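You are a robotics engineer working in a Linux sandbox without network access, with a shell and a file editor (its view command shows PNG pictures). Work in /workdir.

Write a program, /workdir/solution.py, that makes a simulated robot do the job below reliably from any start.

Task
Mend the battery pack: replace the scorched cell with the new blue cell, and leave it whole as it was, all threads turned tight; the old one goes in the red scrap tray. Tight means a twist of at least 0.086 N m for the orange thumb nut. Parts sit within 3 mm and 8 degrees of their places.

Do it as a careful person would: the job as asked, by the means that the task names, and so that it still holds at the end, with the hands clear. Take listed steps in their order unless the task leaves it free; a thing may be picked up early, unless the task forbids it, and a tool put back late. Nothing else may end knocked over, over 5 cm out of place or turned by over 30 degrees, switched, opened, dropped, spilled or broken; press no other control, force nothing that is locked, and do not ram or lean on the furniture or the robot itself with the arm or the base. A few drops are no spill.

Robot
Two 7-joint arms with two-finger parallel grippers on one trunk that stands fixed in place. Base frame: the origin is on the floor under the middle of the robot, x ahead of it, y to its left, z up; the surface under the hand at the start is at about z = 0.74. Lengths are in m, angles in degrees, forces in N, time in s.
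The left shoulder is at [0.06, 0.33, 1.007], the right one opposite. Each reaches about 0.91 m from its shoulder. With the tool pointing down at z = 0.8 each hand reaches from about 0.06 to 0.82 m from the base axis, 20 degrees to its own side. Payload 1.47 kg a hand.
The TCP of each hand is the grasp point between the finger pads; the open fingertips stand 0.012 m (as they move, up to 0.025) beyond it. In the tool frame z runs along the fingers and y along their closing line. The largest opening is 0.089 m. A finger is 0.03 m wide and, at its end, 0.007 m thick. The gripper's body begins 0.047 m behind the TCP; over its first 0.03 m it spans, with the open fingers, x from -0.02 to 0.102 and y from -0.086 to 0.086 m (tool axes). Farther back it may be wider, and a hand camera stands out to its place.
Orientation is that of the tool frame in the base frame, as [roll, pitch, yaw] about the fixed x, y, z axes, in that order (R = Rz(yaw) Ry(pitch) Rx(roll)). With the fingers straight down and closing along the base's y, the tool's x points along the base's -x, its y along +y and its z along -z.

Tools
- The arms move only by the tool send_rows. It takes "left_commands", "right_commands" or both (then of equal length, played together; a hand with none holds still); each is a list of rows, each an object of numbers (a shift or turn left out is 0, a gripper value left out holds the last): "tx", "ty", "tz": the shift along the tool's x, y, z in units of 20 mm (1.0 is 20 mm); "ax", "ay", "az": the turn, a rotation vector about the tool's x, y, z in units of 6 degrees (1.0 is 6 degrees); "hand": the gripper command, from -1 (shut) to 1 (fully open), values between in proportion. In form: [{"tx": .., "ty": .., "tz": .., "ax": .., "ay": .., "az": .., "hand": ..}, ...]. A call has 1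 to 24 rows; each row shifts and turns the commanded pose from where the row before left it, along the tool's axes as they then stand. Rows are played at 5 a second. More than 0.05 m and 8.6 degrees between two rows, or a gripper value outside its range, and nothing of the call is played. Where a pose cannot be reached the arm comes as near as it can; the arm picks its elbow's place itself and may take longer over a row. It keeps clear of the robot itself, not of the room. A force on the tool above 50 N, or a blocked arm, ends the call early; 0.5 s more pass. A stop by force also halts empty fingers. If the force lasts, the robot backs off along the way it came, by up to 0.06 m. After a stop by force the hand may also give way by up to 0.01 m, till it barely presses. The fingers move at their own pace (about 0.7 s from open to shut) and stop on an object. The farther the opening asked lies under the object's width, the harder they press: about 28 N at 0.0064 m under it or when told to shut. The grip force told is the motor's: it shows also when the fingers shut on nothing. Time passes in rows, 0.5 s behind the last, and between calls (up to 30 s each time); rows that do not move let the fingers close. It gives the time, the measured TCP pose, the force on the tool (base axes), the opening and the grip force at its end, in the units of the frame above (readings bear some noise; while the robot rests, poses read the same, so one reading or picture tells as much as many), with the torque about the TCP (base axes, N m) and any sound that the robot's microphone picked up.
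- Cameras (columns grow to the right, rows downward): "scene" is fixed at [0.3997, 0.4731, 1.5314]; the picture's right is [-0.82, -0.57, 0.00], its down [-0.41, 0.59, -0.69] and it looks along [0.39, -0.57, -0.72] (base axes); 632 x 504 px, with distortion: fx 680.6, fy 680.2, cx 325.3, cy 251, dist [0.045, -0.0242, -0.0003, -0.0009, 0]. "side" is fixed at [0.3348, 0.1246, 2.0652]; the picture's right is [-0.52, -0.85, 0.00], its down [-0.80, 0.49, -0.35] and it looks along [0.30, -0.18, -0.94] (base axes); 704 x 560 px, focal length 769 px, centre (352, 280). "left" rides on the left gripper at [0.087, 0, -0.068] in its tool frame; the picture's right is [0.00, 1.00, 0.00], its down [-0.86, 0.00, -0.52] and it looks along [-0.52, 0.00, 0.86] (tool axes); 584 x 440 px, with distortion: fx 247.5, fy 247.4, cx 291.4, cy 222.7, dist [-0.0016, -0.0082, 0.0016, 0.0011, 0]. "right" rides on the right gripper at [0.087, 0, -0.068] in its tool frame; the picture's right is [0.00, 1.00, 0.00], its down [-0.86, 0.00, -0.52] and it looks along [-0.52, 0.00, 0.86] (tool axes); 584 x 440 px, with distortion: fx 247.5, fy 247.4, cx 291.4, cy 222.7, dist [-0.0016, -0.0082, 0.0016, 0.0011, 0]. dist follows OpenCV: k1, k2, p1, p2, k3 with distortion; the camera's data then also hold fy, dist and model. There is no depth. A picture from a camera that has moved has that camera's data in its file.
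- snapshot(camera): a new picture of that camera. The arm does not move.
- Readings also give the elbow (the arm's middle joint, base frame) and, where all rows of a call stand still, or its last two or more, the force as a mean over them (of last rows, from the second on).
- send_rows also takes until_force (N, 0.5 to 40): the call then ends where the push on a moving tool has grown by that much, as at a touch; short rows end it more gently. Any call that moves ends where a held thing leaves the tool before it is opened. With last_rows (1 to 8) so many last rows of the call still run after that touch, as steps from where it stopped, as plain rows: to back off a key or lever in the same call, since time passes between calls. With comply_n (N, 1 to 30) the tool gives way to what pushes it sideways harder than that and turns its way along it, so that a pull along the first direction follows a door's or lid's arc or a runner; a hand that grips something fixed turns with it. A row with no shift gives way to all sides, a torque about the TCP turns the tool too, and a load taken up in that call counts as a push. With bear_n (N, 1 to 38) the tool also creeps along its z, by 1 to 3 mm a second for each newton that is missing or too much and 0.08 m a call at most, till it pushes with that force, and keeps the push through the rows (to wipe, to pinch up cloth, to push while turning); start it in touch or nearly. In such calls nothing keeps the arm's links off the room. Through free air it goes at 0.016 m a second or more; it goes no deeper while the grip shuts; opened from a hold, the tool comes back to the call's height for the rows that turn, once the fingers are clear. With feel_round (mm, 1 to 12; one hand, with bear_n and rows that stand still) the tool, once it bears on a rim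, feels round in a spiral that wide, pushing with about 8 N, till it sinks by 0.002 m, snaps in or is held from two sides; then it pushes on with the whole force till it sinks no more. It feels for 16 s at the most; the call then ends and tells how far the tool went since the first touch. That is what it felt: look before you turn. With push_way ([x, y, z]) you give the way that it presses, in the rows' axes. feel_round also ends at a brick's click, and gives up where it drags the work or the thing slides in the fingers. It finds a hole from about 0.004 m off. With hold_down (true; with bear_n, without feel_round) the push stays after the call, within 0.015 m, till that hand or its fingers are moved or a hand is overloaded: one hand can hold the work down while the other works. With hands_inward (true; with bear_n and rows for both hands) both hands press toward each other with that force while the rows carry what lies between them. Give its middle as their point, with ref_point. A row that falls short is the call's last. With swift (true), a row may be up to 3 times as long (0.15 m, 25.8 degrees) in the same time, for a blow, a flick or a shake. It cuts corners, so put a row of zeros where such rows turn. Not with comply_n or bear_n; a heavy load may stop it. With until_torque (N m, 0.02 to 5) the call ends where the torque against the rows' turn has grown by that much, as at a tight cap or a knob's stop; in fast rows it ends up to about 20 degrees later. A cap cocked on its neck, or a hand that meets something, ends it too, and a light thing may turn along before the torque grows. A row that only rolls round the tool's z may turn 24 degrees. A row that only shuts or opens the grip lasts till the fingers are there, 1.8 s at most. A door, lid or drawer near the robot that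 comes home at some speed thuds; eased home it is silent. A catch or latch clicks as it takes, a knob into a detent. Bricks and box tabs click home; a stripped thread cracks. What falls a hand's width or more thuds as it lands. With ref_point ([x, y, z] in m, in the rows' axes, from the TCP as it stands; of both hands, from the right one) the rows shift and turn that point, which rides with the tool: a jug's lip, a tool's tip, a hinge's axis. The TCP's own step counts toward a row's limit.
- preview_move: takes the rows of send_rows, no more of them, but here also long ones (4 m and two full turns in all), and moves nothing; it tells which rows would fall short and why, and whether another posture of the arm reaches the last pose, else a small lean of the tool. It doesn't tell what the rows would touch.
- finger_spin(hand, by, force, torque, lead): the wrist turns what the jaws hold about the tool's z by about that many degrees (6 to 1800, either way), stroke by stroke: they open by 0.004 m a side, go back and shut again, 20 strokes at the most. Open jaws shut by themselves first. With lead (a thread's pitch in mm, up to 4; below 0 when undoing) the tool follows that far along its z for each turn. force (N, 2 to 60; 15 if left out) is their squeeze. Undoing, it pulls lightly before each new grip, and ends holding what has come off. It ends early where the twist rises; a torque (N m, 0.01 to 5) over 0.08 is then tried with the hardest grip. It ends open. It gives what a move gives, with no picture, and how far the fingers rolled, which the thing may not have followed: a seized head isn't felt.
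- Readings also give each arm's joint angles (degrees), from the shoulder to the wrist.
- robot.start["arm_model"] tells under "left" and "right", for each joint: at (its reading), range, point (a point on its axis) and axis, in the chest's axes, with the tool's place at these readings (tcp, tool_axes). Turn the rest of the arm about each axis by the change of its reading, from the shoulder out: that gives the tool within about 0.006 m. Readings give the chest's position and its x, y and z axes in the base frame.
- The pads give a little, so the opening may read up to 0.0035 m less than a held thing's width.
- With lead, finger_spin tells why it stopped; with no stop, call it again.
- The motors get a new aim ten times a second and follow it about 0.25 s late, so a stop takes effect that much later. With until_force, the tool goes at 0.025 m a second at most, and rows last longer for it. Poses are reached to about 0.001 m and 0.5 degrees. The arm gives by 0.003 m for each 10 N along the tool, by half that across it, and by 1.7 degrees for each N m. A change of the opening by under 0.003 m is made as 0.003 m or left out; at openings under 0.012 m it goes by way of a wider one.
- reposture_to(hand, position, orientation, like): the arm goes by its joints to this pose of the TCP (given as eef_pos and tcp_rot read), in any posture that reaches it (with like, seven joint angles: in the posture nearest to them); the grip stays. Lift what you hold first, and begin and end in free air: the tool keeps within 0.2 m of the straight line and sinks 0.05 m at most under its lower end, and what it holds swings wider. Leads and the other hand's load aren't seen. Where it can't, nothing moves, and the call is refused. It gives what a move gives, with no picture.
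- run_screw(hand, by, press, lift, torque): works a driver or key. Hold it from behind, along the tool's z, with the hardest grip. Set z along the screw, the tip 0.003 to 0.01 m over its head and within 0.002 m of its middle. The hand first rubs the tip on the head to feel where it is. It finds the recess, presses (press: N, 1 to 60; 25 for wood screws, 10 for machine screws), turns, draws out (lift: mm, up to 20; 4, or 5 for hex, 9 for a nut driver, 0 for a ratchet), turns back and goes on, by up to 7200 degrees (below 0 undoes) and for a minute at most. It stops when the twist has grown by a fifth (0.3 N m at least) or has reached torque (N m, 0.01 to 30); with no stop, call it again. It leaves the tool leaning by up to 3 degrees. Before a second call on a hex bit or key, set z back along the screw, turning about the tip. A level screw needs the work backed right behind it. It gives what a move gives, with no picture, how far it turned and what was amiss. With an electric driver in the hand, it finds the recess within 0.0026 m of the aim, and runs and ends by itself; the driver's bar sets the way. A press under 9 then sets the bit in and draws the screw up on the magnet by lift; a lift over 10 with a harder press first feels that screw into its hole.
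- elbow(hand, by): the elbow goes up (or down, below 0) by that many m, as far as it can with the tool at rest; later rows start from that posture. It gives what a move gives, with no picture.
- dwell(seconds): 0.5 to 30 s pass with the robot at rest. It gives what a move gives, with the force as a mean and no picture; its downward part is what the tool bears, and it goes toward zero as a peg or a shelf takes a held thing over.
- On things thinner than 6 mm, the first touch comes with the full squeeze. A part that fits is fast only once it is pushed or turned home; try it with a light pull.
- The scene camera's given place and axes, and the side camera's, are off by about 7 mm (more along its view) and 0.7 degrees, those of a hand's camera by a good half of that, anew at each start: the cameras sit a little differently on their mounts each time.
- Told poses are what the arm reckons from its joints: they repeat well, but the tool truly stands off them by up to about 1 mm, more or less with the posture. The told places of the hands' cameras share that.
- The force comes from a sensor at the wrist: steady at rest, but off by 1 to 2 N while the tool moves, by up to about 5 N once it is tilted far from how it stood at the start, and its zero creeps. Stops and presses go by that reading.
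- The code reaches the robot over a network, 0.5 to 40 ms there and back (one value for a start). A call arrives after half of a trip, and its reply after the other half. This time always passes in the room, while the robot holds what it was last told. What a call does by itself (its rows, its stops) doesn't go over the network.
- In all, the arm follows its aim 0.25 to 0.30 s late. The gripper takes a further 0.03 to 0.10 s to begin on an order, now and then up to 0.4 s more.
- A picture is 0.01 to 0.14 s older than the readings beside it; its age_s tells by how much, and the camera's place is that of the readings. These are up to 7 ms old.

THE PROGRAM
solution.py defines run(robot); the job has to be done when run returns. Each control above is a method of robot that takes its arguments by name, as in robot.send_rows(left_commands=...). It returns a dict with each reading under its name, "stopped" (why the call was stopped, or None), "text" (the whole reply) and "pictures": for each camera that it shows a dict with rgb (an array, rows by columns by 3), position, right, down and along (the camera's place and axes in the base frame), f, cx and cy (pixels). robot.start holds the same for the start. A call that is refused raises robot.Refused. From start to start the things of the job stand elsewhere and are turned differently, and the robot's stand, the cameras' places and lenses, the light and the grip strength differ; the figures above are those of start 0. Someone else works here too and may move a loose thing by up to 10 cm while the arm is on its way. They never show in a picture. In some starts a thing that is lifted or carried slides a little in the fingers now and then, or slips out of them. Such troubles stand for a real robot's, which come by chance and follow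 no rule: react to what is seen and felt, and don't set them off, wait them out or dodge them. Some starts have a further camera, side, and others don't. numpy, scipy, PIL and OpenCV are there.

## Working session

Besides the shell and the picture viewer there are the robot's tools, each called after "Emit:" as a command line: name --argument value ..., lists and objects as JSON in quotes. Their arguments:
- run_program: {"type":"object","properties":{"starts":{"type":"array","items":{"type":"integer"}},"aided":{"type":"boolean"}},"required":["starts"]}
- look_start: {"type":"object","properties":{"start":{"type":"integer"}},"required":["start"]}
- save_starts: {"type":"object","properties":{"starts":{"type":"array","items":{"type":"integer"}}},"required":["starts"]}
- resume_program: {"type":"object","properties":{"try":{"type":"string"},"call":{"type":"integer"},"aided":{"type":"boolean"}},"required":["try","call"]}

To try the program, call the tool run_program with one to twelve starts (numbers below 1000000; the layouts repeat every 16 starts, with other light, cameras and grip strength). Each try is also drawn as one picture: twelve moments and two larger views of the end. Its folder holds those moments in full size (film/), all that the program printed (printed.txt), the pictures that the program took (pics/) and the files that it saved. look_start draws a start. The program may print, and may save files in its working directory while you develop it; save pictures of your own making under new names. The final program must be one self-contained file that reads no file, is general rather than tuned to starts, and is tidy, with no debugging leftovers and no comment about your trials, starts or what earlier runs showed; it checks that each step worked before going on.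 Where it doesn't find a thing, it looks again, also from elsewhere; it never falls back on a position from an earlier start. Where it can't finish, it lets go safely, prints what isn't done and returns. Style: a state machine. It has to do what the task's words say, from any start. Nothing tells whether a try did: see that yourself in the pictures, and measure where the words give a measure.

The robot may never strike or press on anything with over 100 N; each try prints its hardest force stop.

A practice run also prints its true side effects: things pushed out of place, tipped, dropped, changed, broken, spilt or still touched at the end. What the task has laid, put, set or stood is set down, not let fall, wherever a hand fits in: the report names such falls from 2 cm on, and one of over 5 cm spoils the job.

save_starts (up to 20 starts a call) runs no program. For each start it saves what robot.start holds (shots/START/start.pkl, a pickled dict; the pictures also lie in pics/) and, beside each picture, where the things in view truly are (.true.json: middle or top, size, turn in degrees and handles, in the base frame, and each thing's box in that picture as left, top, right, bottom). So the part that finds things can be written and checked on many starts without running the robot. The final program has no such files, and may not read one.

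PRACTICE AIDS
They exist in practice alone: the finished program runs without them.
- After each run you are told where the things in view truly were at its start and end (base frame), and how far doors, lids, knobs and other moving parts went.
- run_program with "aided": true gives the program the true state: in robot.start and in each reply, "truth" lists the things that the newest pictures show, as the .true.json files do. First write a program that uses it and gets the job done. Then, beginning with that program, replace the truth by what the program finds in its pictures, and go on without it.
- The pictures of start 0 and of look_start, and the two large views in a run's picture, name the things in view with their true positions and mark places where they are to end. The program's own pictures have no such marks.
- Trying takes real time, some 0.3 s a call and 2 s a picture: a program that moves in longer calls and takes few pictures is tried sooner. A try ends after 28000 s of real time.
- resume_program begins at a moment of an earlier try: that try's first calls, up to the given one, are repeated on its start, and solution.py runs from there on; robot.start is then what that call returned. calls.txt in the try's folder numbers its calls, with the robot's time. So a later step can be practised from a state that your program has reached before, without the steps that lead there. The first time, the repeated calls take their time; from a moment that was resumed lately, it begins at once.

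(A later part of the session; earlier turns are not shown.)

View /workdir/tmp/m.png

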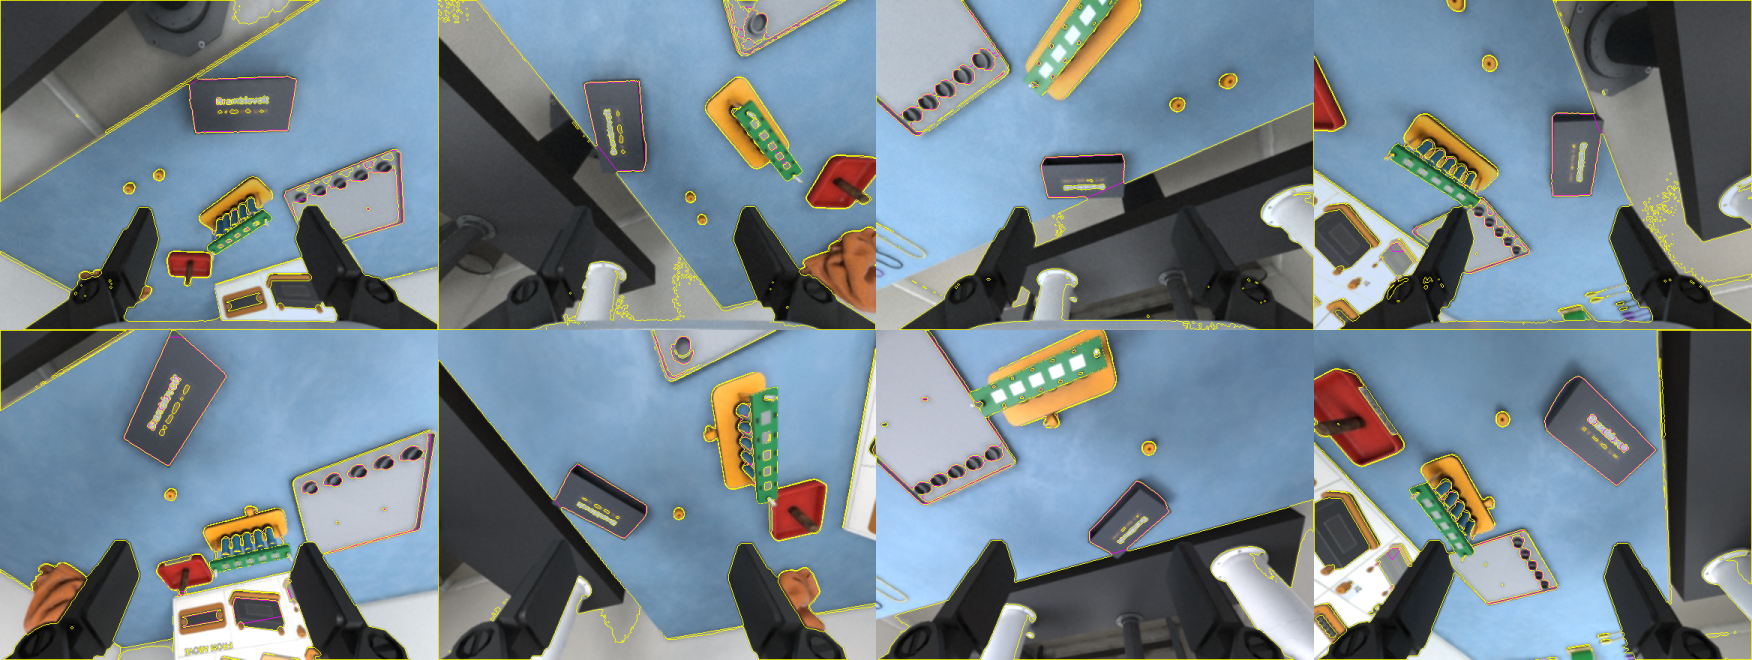

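```bash
cd /workdir && wc -l src/*.py && cat build.sh && cat src/a_geometry.py
```

```text
  302 src/a_geometry.py
  393 src/b_vision.py
  191 src/c_arm.py
  778 src/d_job.py
  297 src/e_fsm.py
 1961 total
#!/bin/bash
cd /workdir
cat src/a_geometry.py src/b_vision.py src/c_arm.py src/d_job.py src/e_fsm.py > solution.py
[ "$1" = final ] || cat dev/hook.py "$@" >> solution.py
python -c "import ast;ast.parse(open('solution.py').read())" && wc -l solution.py
"""Mend a battery pack: swap its scorched cell for the new one and close the pack again.

A state machine undoes the two thumb nuts, parks nuts, cover and contact board on the table,
stands the scorched cell in the scrap tray, fits the new cell and builds the pack up again.
Every part is found with the hand cameras, by fitting its known outline to colour edges, and
is looked at again just before it is gripped and just before it is set in place. A part that
slips away or falls over is searched for, picked up as it lies and stood up again.

Lengths are in metres, angles in degrees; poses are 4 x 4 matrices in the base frame.
"""
from collections import Counter, namedtuple
from dataclasses import dataclass
from enum import Enum, auto
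from itertools import product

import cv2
import numpy as np
from scipy.ndimage import uniform_filter
from scipy.spatial import ConvexHull
from scipy.spatial.transform import Rotation

# ------------------------------------------------------------------------------ dimensions

TABLE = 0.74
TRAY_FLOOR = 0.004          # both trays' floors, above the table
CARRY_LEVEL = 0.874         # whatever travels stays above this height, clear of the nuts
SEARCH_HEIGHT = 1.0         # of the TCP, clear of a part however it has landed
WORK_AREA = ((0.24, 0.94), (-0.56, 0.56))
SIDE_LIMIT = 0.50           # the hands keep within this of the middle, clear of the walls

# The pack, from the middle of its foot; x runs along the row of cells.
PLATE_TOP = 0.016
SOCKET_TOP = 0.0295
STUD_X = 0.067
STUD_TOP = 0.111
SOCKETS_X = (-0.046, -0.023, 0.0, 0.023, 0.046)
THREAD_LENGTH = 0.005
THREAD_PITCH = 0.0008

MAX_OPENING = 0.0889
PAD_MIDDLE = 0.013          # beyond the TCP, of the part of the pads that grips
MAX_STRETCH = 0.636         # shoulder to wrist, with the elbow still a little bent
MIN_STRETCH = 0.26          # and with the forearm still clear of the upper arm

# -------------------------------------------------------------------------------- geometry

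UP = np.array([0.0, 0.0, 1.0])
RANDOM = np.random.default_rng(0)

Box = namedtuple("Box", "pose low high colour", defaults=(None,))
Piece = namedtuple("Piece", "points colour coloured_up_to", defaults=(np.inf,))


def frame(position=(0.0, 0.0, 0.0), axes=np.eye(3)):
    pose = np.eye(4)
    pose[:3, :3], pose[:3, 3] = axes, position
    return pose


def turn(axis, angle):
    return frame(axes=Rotation.from_euler(axis, angle, degrees=True).as_matrix())


def raised(pose, height):
    return frame((0.0, 0.0, height)) @ pose


def at_height(pose, height):
    return raised(pose, height - pose[2, 3])


def nudged(pose, twist, pivot=None):
    """The pose shifted and turned (radians) in a pivot's frame, or else about its own origin."""
    pivot = frame(pose[:3, 3]) if pivot is None else pivot
    change = frame(twist[:3], Rotation.from_rotvec(twist[3:]).as_matrix())
    return pivot @ change @ inverse(pivot) @ pose


def transform(pose, points):
    return np.asarray(points) @ pose[:3, :3].T + pose[:3, 3]


def inverse(pose):
    return np.linalg.inv(pose)


def apart(a, b):
    """Level distance between two poses."""
    return float(np.linalg.norm(a[:2, 3] - b[:2, 3]))


def angle_between(a, b):
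    return float(np.degrees(Rotation.from_matrix(a[:3, :3].T @ b[:3, :3]).magnitude()))


def yaw_of(pose):
    return float(np.degrees(np.arctan2(pose[1, 0], pose[0, 0])))


def tilt_of(pose):
    return float(np.degrees(np.arccos(np.clip(pose[2, 2], -1.0, 1.0))))


def hand_pose(position, heading, pitch=0.0, roll=0.0):
    """Fingers down, the camera's side towards `heading` and lifted by `pitch`."""
    return frame(position) @ turn("z", heading) @ turn("x", 180.0 + roll) @ turn("y", pitch)


def slants(tool):
    return tilt_of(tool) < 155.0


def prism(length, width, bottom, top, corner=0.0):
    """Corner points of an upright prism with rounded corners."""
    angles = np.radians(np.arange(3.75, 360.0, 7.5) if corner else [45.0, 135.0, 225.0, 315.0])
    cos, sin = np.cos(angles), np.sin(angles)
    ring = np.c_[np.sign(cos) * (length / 2 - corner) + corner * cos,
                 np.sign(sin) * (width / 2 - corner) + corner * sin]
    return np.vstack([np.c_[ring, np.full(len(ring), z)] for z in sorted({bottom, top})])


def rod(diameter, bottom, top):
    return prism(diameter, diameter, bottom, top, diameter / 2)


def lattice(xs, ys, zs):
    return np.stack(np.meshgrid(xs, ys, zs, indexing="ij"), axis=-1).reshape(-1, 3)


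def block(length, width, bottom, top, x=0.0, colour=None):
    return Box(np.eye(4), np.array([x - length / 2, -width / 2, bottom]),
               np.array([x + length / 2, width / 2, top]), colour)


def placed(pose, boxes):
    return [box._replace(pose=pose @ box.pose) for box in boxes]


def corners(boxes, margin=0.0):
    return np.vstack([transform(box.pose, lattice(*zip(box.low - margin, box.high + margin)))
                      for box in boxes])


def box_points(box, spacing=(0.006, 0.006, 0.012)):
    """Points spread through a box."""
    return transform(box.pose, lattice(*(np.linspace(low, high, int((high - low) / step) + 2)
                                         for low, high, step in zip(box.low, box.high, spacing))))


def box_distance(box, points):
    local = transform(inverse(box.pose), points)
    return np.linalg.norm(np.maximum(np.maximum(box.low - local, local - box.high), 0.0), axis=1)


def fingertip(opening):
    """How far the fingertips stand beyond the TCP; they swing on links."""
    return float(np.sqrt(0.055 ** 2 - (opening / 2 - 0.009) ** 2) - 0.030)


def hand_boxes(opening, front=0.11):
    """The fingers, their links and the palm, in the tool frame; the camera is at the front."""
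    inner, tip = opening / 2, fingertip(opening)
    half = [((-0.015, inner, -0.05), (0.015, inner + 0.007, tip)),
            ((-0.015, inner, -0.05), (0.015, inner + 0.015, tip - 0.013)),
            ((-0.021, inner, -0.07), (0.021, inner + 0.032, tip - 0.038)),
            ((-0.021, 0.010, -0.07), (0.021, 0.086, -0.036))]
    palm = [((-0.022, -0.09, -0.077), (front, 0.09, -0.047)),
            ((-0.060, -0.09, -0.25), (front, 0.09, -0.077))]
    return [Box(turn("z", side), np.array(low), np.array(high))
            for side, boxes in ((0.0, half + palm), (180.0, half)) for low, high in boxes]


def clearance(tool, opening, obstacles):
    """The least distance from the hand to a set of points."""
    near = obstacles[np.linalg.norm(obstacles - tool[:3, 3], axis=1) < 0.25]
    return min(box_distance(box, near).min(initial=0.1) for box in placed(tool, hand_boxes(opening)))


# ---------------------------------------------------------------------------------- things

class Place(Enum):
    PACK = auto()       # on its seat in the pack
    TABLE = auto()      # upright on the table or in the parts tray
    SCRAP = auto()
    HAND = auto()
    ASKEW = auto()      # found, but toppled, perched on something or hemmed in
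    LOST = auto()


@dataclass(eq=False)
class Thing:
    """A thing's shape, from the middle of its foot, and what is known of where it is."""

    name: str
    length: float
    width: float
    height: float
    pieces: list                # convex pieces whose outlines show while it stands
    body: np.ndarray = None     # corners of the part that the fingers grip, if not of its box
    rest: np.ndarray = None     # and of what stands out from that
    marks: np.ndarray = None    # light spots on its skin that tell its top from its foot
    grip_height: float = None   # of the TCP above the foot
    opening: float = None       # of the fingers on the way to it
    play: tuple = (0.0, 0.0)    # how far it may shift along and pitch (radians) in the fingers
    clarity: tuple = (0.7, 0.4)  # the support and the visible share at which a fit counts as a sighting
    seat: np.ndarray = None     # its pose in the holder's frame
    place: Place = Place.TABLE
    pose: np.ndarray = None
    fallen: bool = False        # it came to its place by a fall, and has yet to be set down

    def __post_init__(self):
        self.colour = self.pieces[0].colour
        self.round = self.length == self.width
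        self.boxes = [block(self.length, self.width, 0.0, self.height, colour=self.colour)]
        self.body = corners(self.boxes) if self.body is None else self.body
        self.points = self.body if self.rest is None else np.vstack([self.body, self.rest])
        self.middle = self.body.mean(axis=0)

    @property
    def fitted(self):
        return self.place is Place.PACK and not self.fallen


def upper_side(thing, pose):
    """The direction, in a thing's own frame, of the side that it turns up most."""
    up = pose[2, :3]
    if thing.round and abs(up[2]) < 0.7:
        return np.r_[up[:2], 0.0] / np.linalg.norm(up[:2])
    axis = 2 if thing.round else np.abs(up).argmax()
    return np.eye(3)[axis] * np.sign(up[axis])


def levelled(thing, pose):
    """The pose turned about the thing's middle until its upper side is level."""
    lean = Rotation.align_vectors([UP], [pose[:3, :3] @ upper_side(thing, pose)])[0]
    return nudged(pose, np.r_[0.0, 0.0, 0.0, lean.as_rotvec()], frame(transform(pose, thing.middle)))


def outlines(thing, pose):
    """The pieces whose outlines show, however a thing lies."""
    if tilt_of(pose) < 25.0:
        return thing.pieces
    if thing.round:
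        return [Piece(thing.body, thing.colour)]
    upper = (thing.body - thing.middle) @ upper_side(thing, pose) > 0.0
    return [Piece(thing.body[upper], thing.colour), Piece(thing.body, None)]


def make_holder():
    holder = Thing("cell holder", 0.172, 0.072, PLATE_TOP,
                   [Piece(prism(0.172, 0.072, 0.013, PLATE_TOP, 0.0145), "orange")], clarity=(0.7, 0.25))
    holder.boxes += [block(0.021, 0.021, PLATE_TOP, 0.081, x, "blue") for x in SOCKETS_X]
    holder.boxes += [block(0.005, 0.005, PLATE_TOP, STUD_TOP, x) for x in (-STUD_X, STUD_X)]
    holder.boxes += [block(0.116, 0.024, PLATE_TOP, SOCKET_TOP, colour="brown")]
    return holder


def make_nut(x):
    head, collar = rod(0.0179, 0.0083, 0.0194), rod(0.0085, 0.0003, 0.0003)
    return Thing("thumb nut", 0.0179, 0.0179, 0.020, [Piece(np.vstack([head, collar]), "orange")],
                 body=head, rest=collar, grip_height=0.030, opening=0.034, clarity=(0.6, 0.4),
                 seat=frame((x, 0.0, 0.096)), place=Place.PACK)


def make_cover():
    lettering = lattice(np.linspace(-0.036, 0.036, 37), (-0.0195, 0.0195), np.linspace(0.048, 0.057, 6))
    return Thing("cover", 0.156, 0.039, 0.080,
                 [Piece(prism(0.156, 0.039, 0.080, 0.080), "dark"), Piece(prism(0.156, 0.039, 0.0, 0.080), None)],
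                 marks=lettering, grip_height=0.074, opening=0.062, play=(0.002, 0.08),
                 seat=frame((0.0, 0.0, PLATE_TOP)), place=Place.PACK)


def make_board():
    return Thing("contact board", 0.148, 0.026, 0.010, [Piece(prism(0.148, 0.026, 0.009, 0.010), "green")],
                 marks=lattice(SOCKETS_X, (-0.002, 0.002), [0.010]), grip_height=0.027, opening=0.046,
                 play=(0.002, 0.08), seat=frame((0.0, 0.0, 0.081)), place=Place.PACK)


CELL_CAP = rod(0.0115, 0.064, 0.064)


def make_cell(name, pieces):
    white_ring = np.vstack([rod(0.0184, z, z) for z in np.linspace(0.052, 0.059, 5)])
    return Thing(name, 0.0184, 0.0184, 0.065, pieces, body=rod(0.0184, 0.0, 0.064), marks=white_ring,
                 grip_height=0.064, opening=0.040, play=(0.0, 0.03), clarity=(0.55, 0.4))


def make_new_cell():
    return make_cell("new cell", [Piece(rod(0.0182, 0.0005, 0.0635), "blue", 0.046),
                                  Piece(rod(0.0146, 0.064, 0.064), "grey")])


def make_old_cell():
    return make_cell("scorched cell", [Piece(rod(0.0182, 0.0005, 0.0635), "brown")])


def make_scrap_tray():
    shell = np.vstack([prism(0.112, 0.082, 0.001, 0.001, 0.010), prism(0.119, 0.089, 0.02, 0.0235, 0.011)])
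    tray = Thing("scrap tray", 0.120, 0.090, 0.024, [Piece(shell, "red")], clarity=(0.6, 0.4))
    tray.boxes = [Box(turn("z", side), np.array(low), np.array([0.060, 0.045, 0.024]), "red")
                  for side in (0.0, 180.0) for low in ((0.057, -0.045, 0.0), (-0.060, 0.042, 0.0))]
    return tray
```

```bash
cd /workdir && cat src/b_vision.py
```

```text
# ---------------------------------------------------------------------------------- vision

MAT_COLOUR = np.array([120.0, 155.0, 185.0], np.float32)    # pictures are balanced to this
MAP_STEP = 0.002
EDGE_NOISE = 0.6                                            # pixels

# The mix of red, green and blue that falls across an outline; any change counts for the rest.
EDGE_SIGNAL = {"orange": (1.0, 0.0, -1.0), "red": (1.0, -0.8, 0.0), "green": (-0.6, 1.0, -0.45),
               "blue": (-1.4, 0.0, 1.0), "grey": (1.0, 0.0, 0.0)}

# How far a fit may move a pose: shifts along, then turns (radians) about, x, y and z.
ON_TABLE = np.array([0.05, 0.05, 1e-4, 1e-4, 1e-4, 0.3])
ANYHOW = np.array([0.005, 0.005, 0.005, 0.1, 0.1, 0.1])
MOUNT_SLACK = np.array([0.006, 0.006, 0.006, 0.01, 0.01, 0.01])
POSTURE_SLACK = np.array([0.0004, 0.0004, 0.0004, 0.0006, 0.0006, 0.0006])


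def morphed(mask, operation, size):
    return cv2.morphologyEx(mask.astype(np.uint8), operation, np.ones((size, size), np.uint8)) > 0


def hull_mask(shape, pixels):
    corner_pixels = cv2.convexHull(pixels.clip(-2000, 2500).round().astype(np.int32))
    return cv2.fillConvexPoly(np.zeros(shape, np.uint8), corner_pixels, 1) > 0


def colour_masks(image):
    red, green, blue = (image[..., i] + 2.0 for i in range(3))
    bright, cool = np.maximum(np.maximum(red, green), blue), np.log(blue / red)
    warm = (green > 0.46 * red) & (green < 1.06 * red)
    masks = {
        "orange": warm & (((red - blue > 70) & (cool < -0.3)) | ((red > 35) & (cool < -0.9))),
        "red": (red > 45) & (green <= 0.46 * red) & (blue < 0.55 * red),
        "green": (green > 1.3 * red) & (green > 1.15 * blue) & (green > 25),
        "blue": (cool > 0.66) & (green > 1.4 * red) & (blue > 0.95 * green) & (blue > 35),
        "mat": (cool >= 0.26) & (cool <= 0.66) & (blue > green) & (bright > 78),
        "grey": np.abs(cool) < 0.3,
        "white": image.min(axis=2) > 155,
    }
    plain = ~(masks["orange"] | masks["red"] | masks["green"] | masks["blue"] | masks["mat"])
    masks["brown"] = plain & (cool < -0.1) & (bright < 150)
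    masks["dark"] = plain & (cool >= -0.3) & (bright < 165)
    masks["warm"] = (cool < -0.12) & ~masks["red"]
    masks["bluish"] = morphed(masks["blue"], cv2.MORPH_DILATE, 3)
    return masks


def filled(mask):
    """The convex hulls of a mask's patches, which takes in labels, pads and end caps."""
    closed = morphed(mask, cv2.MORPH_CLOSE, 5).astype(np.uint8)
    for contour in cv2.findContours(closed, cv2.RETR_EXTERNAL, cv2.CHAIN_APPROX_SIMPLE)[0]:
        cv2.fillConvexPoly(closed, cv2.convexHull(contour), 1)
    return closed > 0


def sample(image, pixels):
    """Interpolated values at a two-dimensional array of pixels."""
    return cv2.remap(image.astype(np.float32, copy=False), pixels.astype(np.float32), None,
                     cv2.INTER_LINEAR)


class View:
    """A hand camera's picture, undistorted and balanced, with the pose it was taken from."""

    def __init__(self, picture, tool, opening, mount):
        self.tool, self.mount = tool, mount
        self.focal = np.array([picture["f"], picture.get("fy", picture["f"])])
        self.centre = np.array([picture["cx"], picture["cy"]])
        matrix = np.vstack([np.c_[np.diag(self.focal), self.centre], [0.0, 0.0, 1.0]])
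        rgb = cv2.undistort(np.ascontiguousarray(picture["rgb"]), matrix,
                            np.array(picture.get("dist", np.zeros(5)), float))
        image = cv2.GaussianBlur(rgb.astype(np.float32), (0, 0), 0.7)
        self.image = image * (MAT_COLOUR / self.mat_colour(image))
        self.patches = colour_masks(self.image)
        self.masks = {colour: filled(mask) if colour in ("red", "green", "blue") else mask
                      for colour, mask in self.patches.items()}
        self.hand = placed(tool, hand_boxes(opening, front=0.04))

    @staticmethod
    def mat_colour(image):
        pixels = image[::4, ::4].reshape(-1, 3)
        red, green, blue = pixels.T
        bluish = (blue > 1.12 * red) & (green > 1.05 * red) & (blue > 60)
        return np.median(pixels[bluish], axis=0) if bluish.sum() > 200 else MAT_COLOUR

    @property
    def camera(self):
        return self.tool @ self.mount

    def project(self, points, camera=None):
        local = transform(inverse(self.camera if camera is None else camera), points)
        return local[:, :2] / np.maximum(local[:, 2:], 0.005) * self.focal + self.centre

    def sees(self, points, blockers=(), margin=0.0015):
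        """Which points lie in the picture with neither the hand nor a blocker before them."""
        pixels = self.project(points)
        seen = np.all((pixels > 8) & (pixels < np.array(self.image.shape[1::-1]) - 9), axis=1)
        for box in [*self.hand, *blockers]:
            into = inverse(box.pose)
            eye = transform(into, self.camera[:3, 3])
            ray = transform(into, points[seen]) - eye + 1e-12
            a, b = (box.low - margin - eye) / ray, (box.high + margin - eye) / ray
            enter, leave = np.minimum(a, b).max(axis=1), np.maximum(a, b).min(axis=1)
            seen[seen] = (enter > leave) | (enter > 1.0) | (leave < 0.0)
        return seen

    def table_top(self):
        """The part of the picture that the mat spans; the dark room begins beyond it."""
        mat = morphed(self.masks["mat"], cv2.MORPH_OPEN, 13)
        if not mat.any():
            return ~mat
        return morphed(hull_mask(mat.shape, np.argwhere(mat)[:, ::-1]), cv2.MORPH_ERODE, 5)

    def values(self, image, points):
        return sample(image, self.project(points)[None])[0]


def outline(view, camera, points, step=2.0):
    """Points along the silhouette of a convex body, with their outward normals in the picture."""
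    pixels = view.project(points, camera).clip(-2000.0, 2500.0)
    first = cv2.convexHull(pixels.astype(np.float32), returnPoints=False)[:, 0]
    second = np.roll(first, -1)
    sides = pixels[second] - pixels[first]
    lengths = np.linalg.norm(sides, axis=1) + 1e-9
    ends = np.r_[0.0, np.cumsum(lengths)]
    along = np.arange(0.0, ends[-1], step)
    side = np.searchsorted(ends, along, "right") - 1
    share = ((along - ends[side]) / lengths[side])[:, None]
    normals = np.c_[sides[side, 1], -sides[side, 0]] / lengths[side, None]
    return points[first[side]] * (1 - share) + points[second[side]] * share, normals


def edge_offsets(view, pixels, normals, colour, reach):
    """How far along each normal the colour ends, in pixels; NaN where it has no such edge."""
    steps = np.arange(-reach - 4.0, reach + 4.1, 0.5)
    lines = pixels[:, None] + steps[None, :, None] * normals[:, None]
    profile = sample(view.image, lines)
    change = profile[:, 6:-8] - profile[:, 8:-6]
    slope = change @ EDGE_SIGNAL[colour] if colour in EDGE_SIGNAL else np.linalg.norm(change, axis=2)
    before, peak, after, steps = slope[:, :-2], slope[:, 1:-1], slope[:, 2:], steps[8:-8]
    edge = (peak > 5.0) & (peak >= before) & (peak >= after)
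    if colour is not None:
        coloured = sample(view.masks[colour], lines) > 0.5
        edge &= coloured[:, :-16] | coloured[:, 3:-13]
        if colour not in ("grey", "dark", "green"):     # top faces, whose flanks look alike
            edge &= ~coloured[:, 13:-3]
    offsets = steps + 0.25 * (before - after) / np.minimum(before - 2 * peak + after, -1e-6)
    best = np.argmax(edge * peak * np.exp(-0.5 * (steps / reach) ** 2), axis=1)
    return np.where(edge, offsets, np.nan)[np.arange(len(pixels)), best]


def measure(view, camera, pieces, pose, blockers, reach):
    """Visible outline points, their offsets from the picture's edges, how a shift of each point
    changes its offset, and the share of the outline that is visible."""
    found, total = [], 0
    for piece in pieces:
        points, normals = outline(view, camera, transform(pose, piece.points))
        coloured = transform(inverse(pose), points)[:, 2] < piece.coloured_up_to
        seen = coloured & view.sees(points, blockers)
        total += coloured.sum()
        if seen.any():
            points, normals = points[seen], normals[seen]
            offsets = edge_offsets(view, view.project(points, camera), normals, piece.colour, reach)
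            local, scaled = transform(inverse(camera), points), normals * view.focal
            slope = np.c_[scaled, -(scaled * local[:, :2]).sum(axis=1) / local[:, 2]] / local[:, 2:]
            found.append((points, offsets, slope @ camera[:3, :3].T))
    if not found:
        return np.zeros((0, 3)), np.zeros(0), np.zeros((0, 3)), 0.0
    points, offsets, slopes = (np.concatenate(column) for column in zip(*found))
    return points, offsets, slopes, len(points) / total


class Fit(namedtuple("Fit", "pose mount support visible")):
    """A fitted pose; `support` is the share of visible outline that lies on an edge in most
    views, and `visible` the share of the outline that the best view shows."""

    def holds(self, support=0.6, visible=0.2):
        return self.support >= support and self.visible >= visible


def fit(views, pieces, pose, slack, blockers=lambda pose, view: (), reach=8.0, pivot=None,
        calibrate=False):
    """Fit a pose, and with `calibrate` the camera's mount too, to the edges in the views."""
    spread = np.r_[slack, MOUNT_SLACK if calibrate else np.full(6, 1e-7),
                   np.tile(POSTURE_SLACK, len(views))]
    prior = np.diag((EDGE_NOISE / spread) ** 2)
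    state = np.zeros(len(spread))
    pivot = frame(pose[:3, 3]) if pivot is None else pivot

    def lever(points, slopes, about, along):
        return np.c_[slopes @ along, np.cross(points - about[:3, 3], slopes) @ along]

    for span in [*np.round(np.geomspace(reach, 2.0, 5)), 2.0]:
        trial = nudged(pose, state[:6], pivot)
        jacobians, gaps, support, visible = [], [], [], []
        for i, view in enumerate(views):
            own = slice(12 + 6 * i, 18 + 6 * i)
            tool = nudged(view.tool, state[own])
            camera = tool @ nudged(view.mount, state[6:12])
            points, offsets, slopes, share = measure(view, camera, pieces, trial,
                                                     blockers(trial, view), span)
            if share > 0.08:
                support.append(np.mean(np.abs(offsets) < 0.9))
            visible.append(share)
            good = np.isfinite(offsets)
            points, slopes = points[good], slopes[good]
            jacobian = np.zeros((len(points), len(state)))
            jacobian[:, :6] = lever(points, slopes, pivot @ frame(state[:3]), pivot[:3, :3])
            jacobian[:, 6:12] = -lever(points, slopes, camera, tool[:3, :3])
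            jacobian[:, own] = -lever(points, slopes, tool, np.eye(3))
            jacobians.append(jacobian)
            gaps.append(offsets[good])
        jacobian, gap, step = np.vstack(jacobians), np.concatenate(gaps), np.zeros(len(state))
        for width in np.geomspace(span, max(0.35, span / 6), 6):
            weighted = jacobian.T / (1 + ((gap - jacobian @ step) / width) ** 2)
            step = np.linalg.solve(weighted @ jacobian + prior, weighted @ gap - prior @ state)
        state += step
    return Fit(nudged(pose, state[:6], pivot), nudged(views[0].mount, state[6:12]),
               sorted(support)[len(support) // 3] if support else 0.0, max(visible))


def bore_shows(view, pose):
    """Whether a nut turns up its dark bore; on its side it has much the same outline."""
    bore, face = (view.values(view.image[..., 0], transform(pose, rod(diameter, 0.0194, 0.0194)))
                  for diameter in (0.001, 0.011))
    return bore.mean() < 0.85 * np.median(face)


def map_grid(area):
    xs, ys = (np.arange(low, high, MAP_STEP) for low, high in area)
    return np.stack(np.meshgrid(xs, ys, indexing="ij"), axis=-1)


def evidence(view, scores, grid, height, blockers):
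    """A picture of scores laid onto a level plane; 0 where the plane can't be seen."""
    points = np.c_[grid.reshape(-1, 2), np.full(grid[..., 0].size, height)]
    pixels = view.project(points).reshape(grid.shape).clip(-10.0, 2000.0)
    return sample(scores, pixels) * view.sees(points, blockers).reshape(grid.shape[:2])


def footprint_kernel(length, width, yaw, is_round, rim=0.006):
    """Weights that reward a footprint full of evidence and a rim free of it."""
    half = int((np.hypot(length, width) / 2 + 2 * rim) / MAP_STEP)
    offsets = np.moveaxis(np.mgrid[-half:half + 1, -half:half + 1], 0, -1) * MAP_STEP
    local = offsets @ turn("z", yaw)[:2, :2]
    if is_round:
        outside = np.linalg.norm(local, axis=-1) - width / 2
    else:
        outside = (np.abs(local) - (length / 2, width / 2)).max(axis=-1)
    body, around = outside < 0.0, (outside > MAP_STEP) & (outside < MAP_STEP + rim)
    return (body / body.sum() - 0.7 * around / around.sum()).astype(np.float32)


def guesses(view, thing, area, blockers, count=10):
    """The likeliest poses of an upright thing on the table, from its colour seen from above."""
    body = thing.pieces[0]
    mask = view.masks[body.colour]
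    scores = np.where(mask, 1.0, -1.0)
    if len(thing.boxes) > 1:        # the holder's plate may lie behind its own load
        scores[~mask & ~view.masks["mat"]] = 0.0
    grid = map_grid(area)
    bottom, top = body.points[:, 2].min(), min(body.points[:, 2].max(), body.coloured_up_to)
    plan = np.minimum(*(evidence(view, scores, grid, TABLE + bottom + share * (top - bottom), blockers)
                        for share in (0.15, 0.85)))
    yaws = [0.0] if thing.round else np.arange(-180.0, 0.0, 5.0)
    match = np.stack([cv2.filter2D(plan, -1, footprint_kernel(thing.length, thing.width, yaw, thing.round))
                      for yaw in yaws])
    best, poses = match.max(axis=0), []
    while len(poses) < count and best.max() > 0.4:
        i, j = np.unravel_index(best.argmax(), best.shape)
        poses.append(frame((*grid[i, j], TABLE)) @ turn("z", yaws[match[:, i, j].argmax()]))
        best[np.linalg.norm(grid - grid[i, j], axis=-1) < max(0.02, 0.6 * thing.length)] = 0.0
    return poses


class Silhouettes:
    """Finds a thing in any attitude, by matching its silhouette to its colour in several views."""

    def __init__(self, views, thing, known):
        self.views, self.thing, self.known = views, thing, known
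        self.charts = [self.chart(view) for view in views]
        hull = ConvexHull(thing.points)
        facets, normals = thing.points[hull.simplices], hull.equations[:, :3]
        areas = np.linalg.norm(np.cross(facets[:, 1] - facets[:, 0], facets[:, 2] - facets[:, 0]), axis=1)
        if thing.colour == "blue":      # its ends are bare metal
            areas *= np.abs(normals[:, 2]) < 0.9
        chosen = np.searchsorted(np.cumsum(areas), (np.arange(500) + 0.5) / 500 * areas.sum())
        self.skin = np.einsum("nk,nkd->nd", RANDOM.dirichlet((1, 1, 1), 500), facets[chosen]) - thing.middle
        self.normals = normals[chosen]

    def chart(self, view):
        """1 where the colour shows, -1 where not, 0 where a known thing may hide or mimic it."""
        colour = self.thing.colour
        mask = view.patches[{"orange": "warm", "blue": "bluish"}.get(colour, colour)]

        def zone(box, margin):
            return hull_mask(mask.shape, view.project(corners([box], margin)))

        rays = (np.argwhere(np.ones(mask.shape))[:, ::-1] - view.centre) / view.focal
        open_view = view.sees(transform(view.camera, 0.2 * np.c_[rays, np.ones(len(rays))]))
        open_view = open_view.reshape(mask.shape) & view.table_top()
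        covered, mimicked = np.zeros((2, *mask.shape), bool)
        for box in sorted(self.known, key=lambda box: corners([box])[:, 2].max()):
            covered |= zone(box, 0.002)
            if box.colour == colour or (box.colour, colour) == ("brown", "orange"):
                mimicked |= zone(box, 0.0025)
            else:
                mimicked &= ~zone(box, -0.002)
        shows = morphed(mask & open_view & ~mimicked, cv2.MORPH_OPEN, 3)
        shows = morphed(shows, cv2.MORPH_CLOSE, 7) if colour == "dark" else filled(shows)
        chart = np.where(shows, 1.0, np.where(covered | ~open_view, 0.0, -1.0))
        return cv2.GaussianBlur(chart.astype(np.float32), (0, 0), 0.8)

    def overlap(self, middles, axes):
        """For many poses at once, the charts' sum over the silhouettes, and their size."""
        score, size = 0.0, 0.0
        for view, chart in zip(self.views, self.charts):
            into = inverse(view.camera)
            turned = (into[:3, :3] @ axes).transpose(0, 2, 1)
            local = self.skin @ turned + transform(into, middles)[:, None]
            weights = -(self.normals @ turned * local).sum(axis=2).clip(None, 0.0) / np.linalg.norm(local, axis=2) ** 3
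            pixels = local[..., :2] / np.maximum(local[..., 2:], 0.005) * view.focal + view.centre
            score = score + (sample(chart, pixels.clip(-10.0, 2000.0)) * weights).sum(axis=1)
            size = size + weights.sum(axis=1)
        return score, size

    def agreement(self, pose, scale=1.0):
        """From -1, where the views rule a pose out, to 1."""
        score, size = self.overlap(transform(pose, [self.thing.middle]), scale * pose[None, :3, :3])
        return float(score[0] / size[0])

    def seeds(self, near, radius, count):
        """Points where the views agree on a patch of the colour, nearer ones preferred."""
        ticks = [np.arange(max(low, middle - radius), min(high, middle + radius), 0.004)
                 for middle, (low, high) in zip(near, ((0.18, 0.94), WORK_AREA[1]))]
        ticks.append(TABLE + np.arange(0.005, 0.16, 0.008))
        points, shape = lattice(*ticks), [len(tick) for tick in ticks]
        votes = sum(sample(chart, view.project(points).reshape(shape[0], -1, 2).clip(-10.0, 2000.0))
                    for view, chart in zip(self.views, self.charts)).reshape(shape)
        inner, outer = (uniform_filter(votes, (size, size, 1))
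                        for size in np.round(np.array([0.5, 3.0]) * self.thing.width / 0.004))
        merit = (inner - 0.5 * outer).ravel() - 3.0 * np.linalg.norm(points[:, :2] - near[:2], axis=1)
        merit[inner.ravel() < 0.8] = -np.inf
        reach = max(self.thing.length, self.thing.height) / 2 + 0.008
        afloat = np.isfinite(merit) & (points[:, 2] > TABLE + reach)
        afloat[afloat] = np.min([box_distance(box, points[afloat]) for box in self.known], axis=0) > reach
        merit[afloat] = -np.inf
        for _ in range(count):
            if np.isfinite(merit.max()):
                seed = points[merit.argmax()]
                merit[np.linalg.norm(points[:, :2] - seed[:2], axis=1) < 0.5 * self.thing.length + 0.02] = -np.inf
                yield seed

    def best_pose(self, seed):
        """Evolve a crowd of random poses round a point towards the one that overlaps best."""
        extent = max(self.thing.length, self.thing.height)
        square = Rotation.create_group("O")[RANDOM.integers(24, size=2000)]
        axes = (Rotation.from_rotvec(RANDOM.uniform(-np.pi, np.pi, (2000, 1)) * UP) * square).as_matrix()
        middles = seed + RANDOM.normal(0.0, 0.25 * extent, (2000, 3))
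        middles[:, 2] = np.maximum(middles[:, 2], TABLE + 0.005)
        best = np.argsort(-self.overlap(middles, axes)[0])[:30]
        for spread in np.geomspace(0.3, 0.02, 30):
            scale = spread * np.tile(np.arange(16) / 15, len(best))[:, None]
            middles = np.repeat(middles[best], 16, axis=0) + RANDOM.normal(0.0, 0.4 * extent * scale, (len(scale), 3))
            axes = (Rotation.from_rotvec(RANDOM.normal(0.0, scale, (len(scale), 3))).as_matrix()
                    @ np.repeat(axes[best], 16, axis=0))
            scores = self.overlap(middles, axes)[0].reshape(-1, 16)
            best = scores.argmax(axis=1) + 16 * np.arange(len(scores))
            best = best[np.argsort(-scores.max(axis=1))[:max(4, len(best) - 1)]]
        return frame(middles[best[0]], axes[best[0]]) @ frame(-self.thing.middle)

    def brightness(self, pose, points, normals):
        """The red values of the points on the thing's skin that face the cameras."""
        values, points, normals = [np.zeros(0)], transform(pose, points), normals @ pose[:3, :3].T
        for view in self.views:
            rays = view.camera[:3, 3] - points
            seen = (rays * normals).sum(axis=1) > 0.3 * np.linalg.norm(rays, axis=1)
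            seen &= view.sees(points, self.known, margin=-0.002)
            if seen.any():
                values.append(view.values(view.image[..., 0], points[seen]))
        return np.concatenate(values)

    def marks_show(self, pose):
        """Positive if the marks are light where a pose has them, negative if not, 0 if hidden."""
        thing = self.thing
        faces = ConvexHull(thing.body).equations

        def lit(points):
            return self.brightness(pose, points, faces[(points @ faces[:, :3].T + faces[:, 3]).argmax(axis=1), :3])

        marks, body = lit(thing.marks), lit(self.skin + thing.middle)
        return float(np.mean(marks) / np.median(body) - 1.3) if len(marks) and len(body) else 0.0
```

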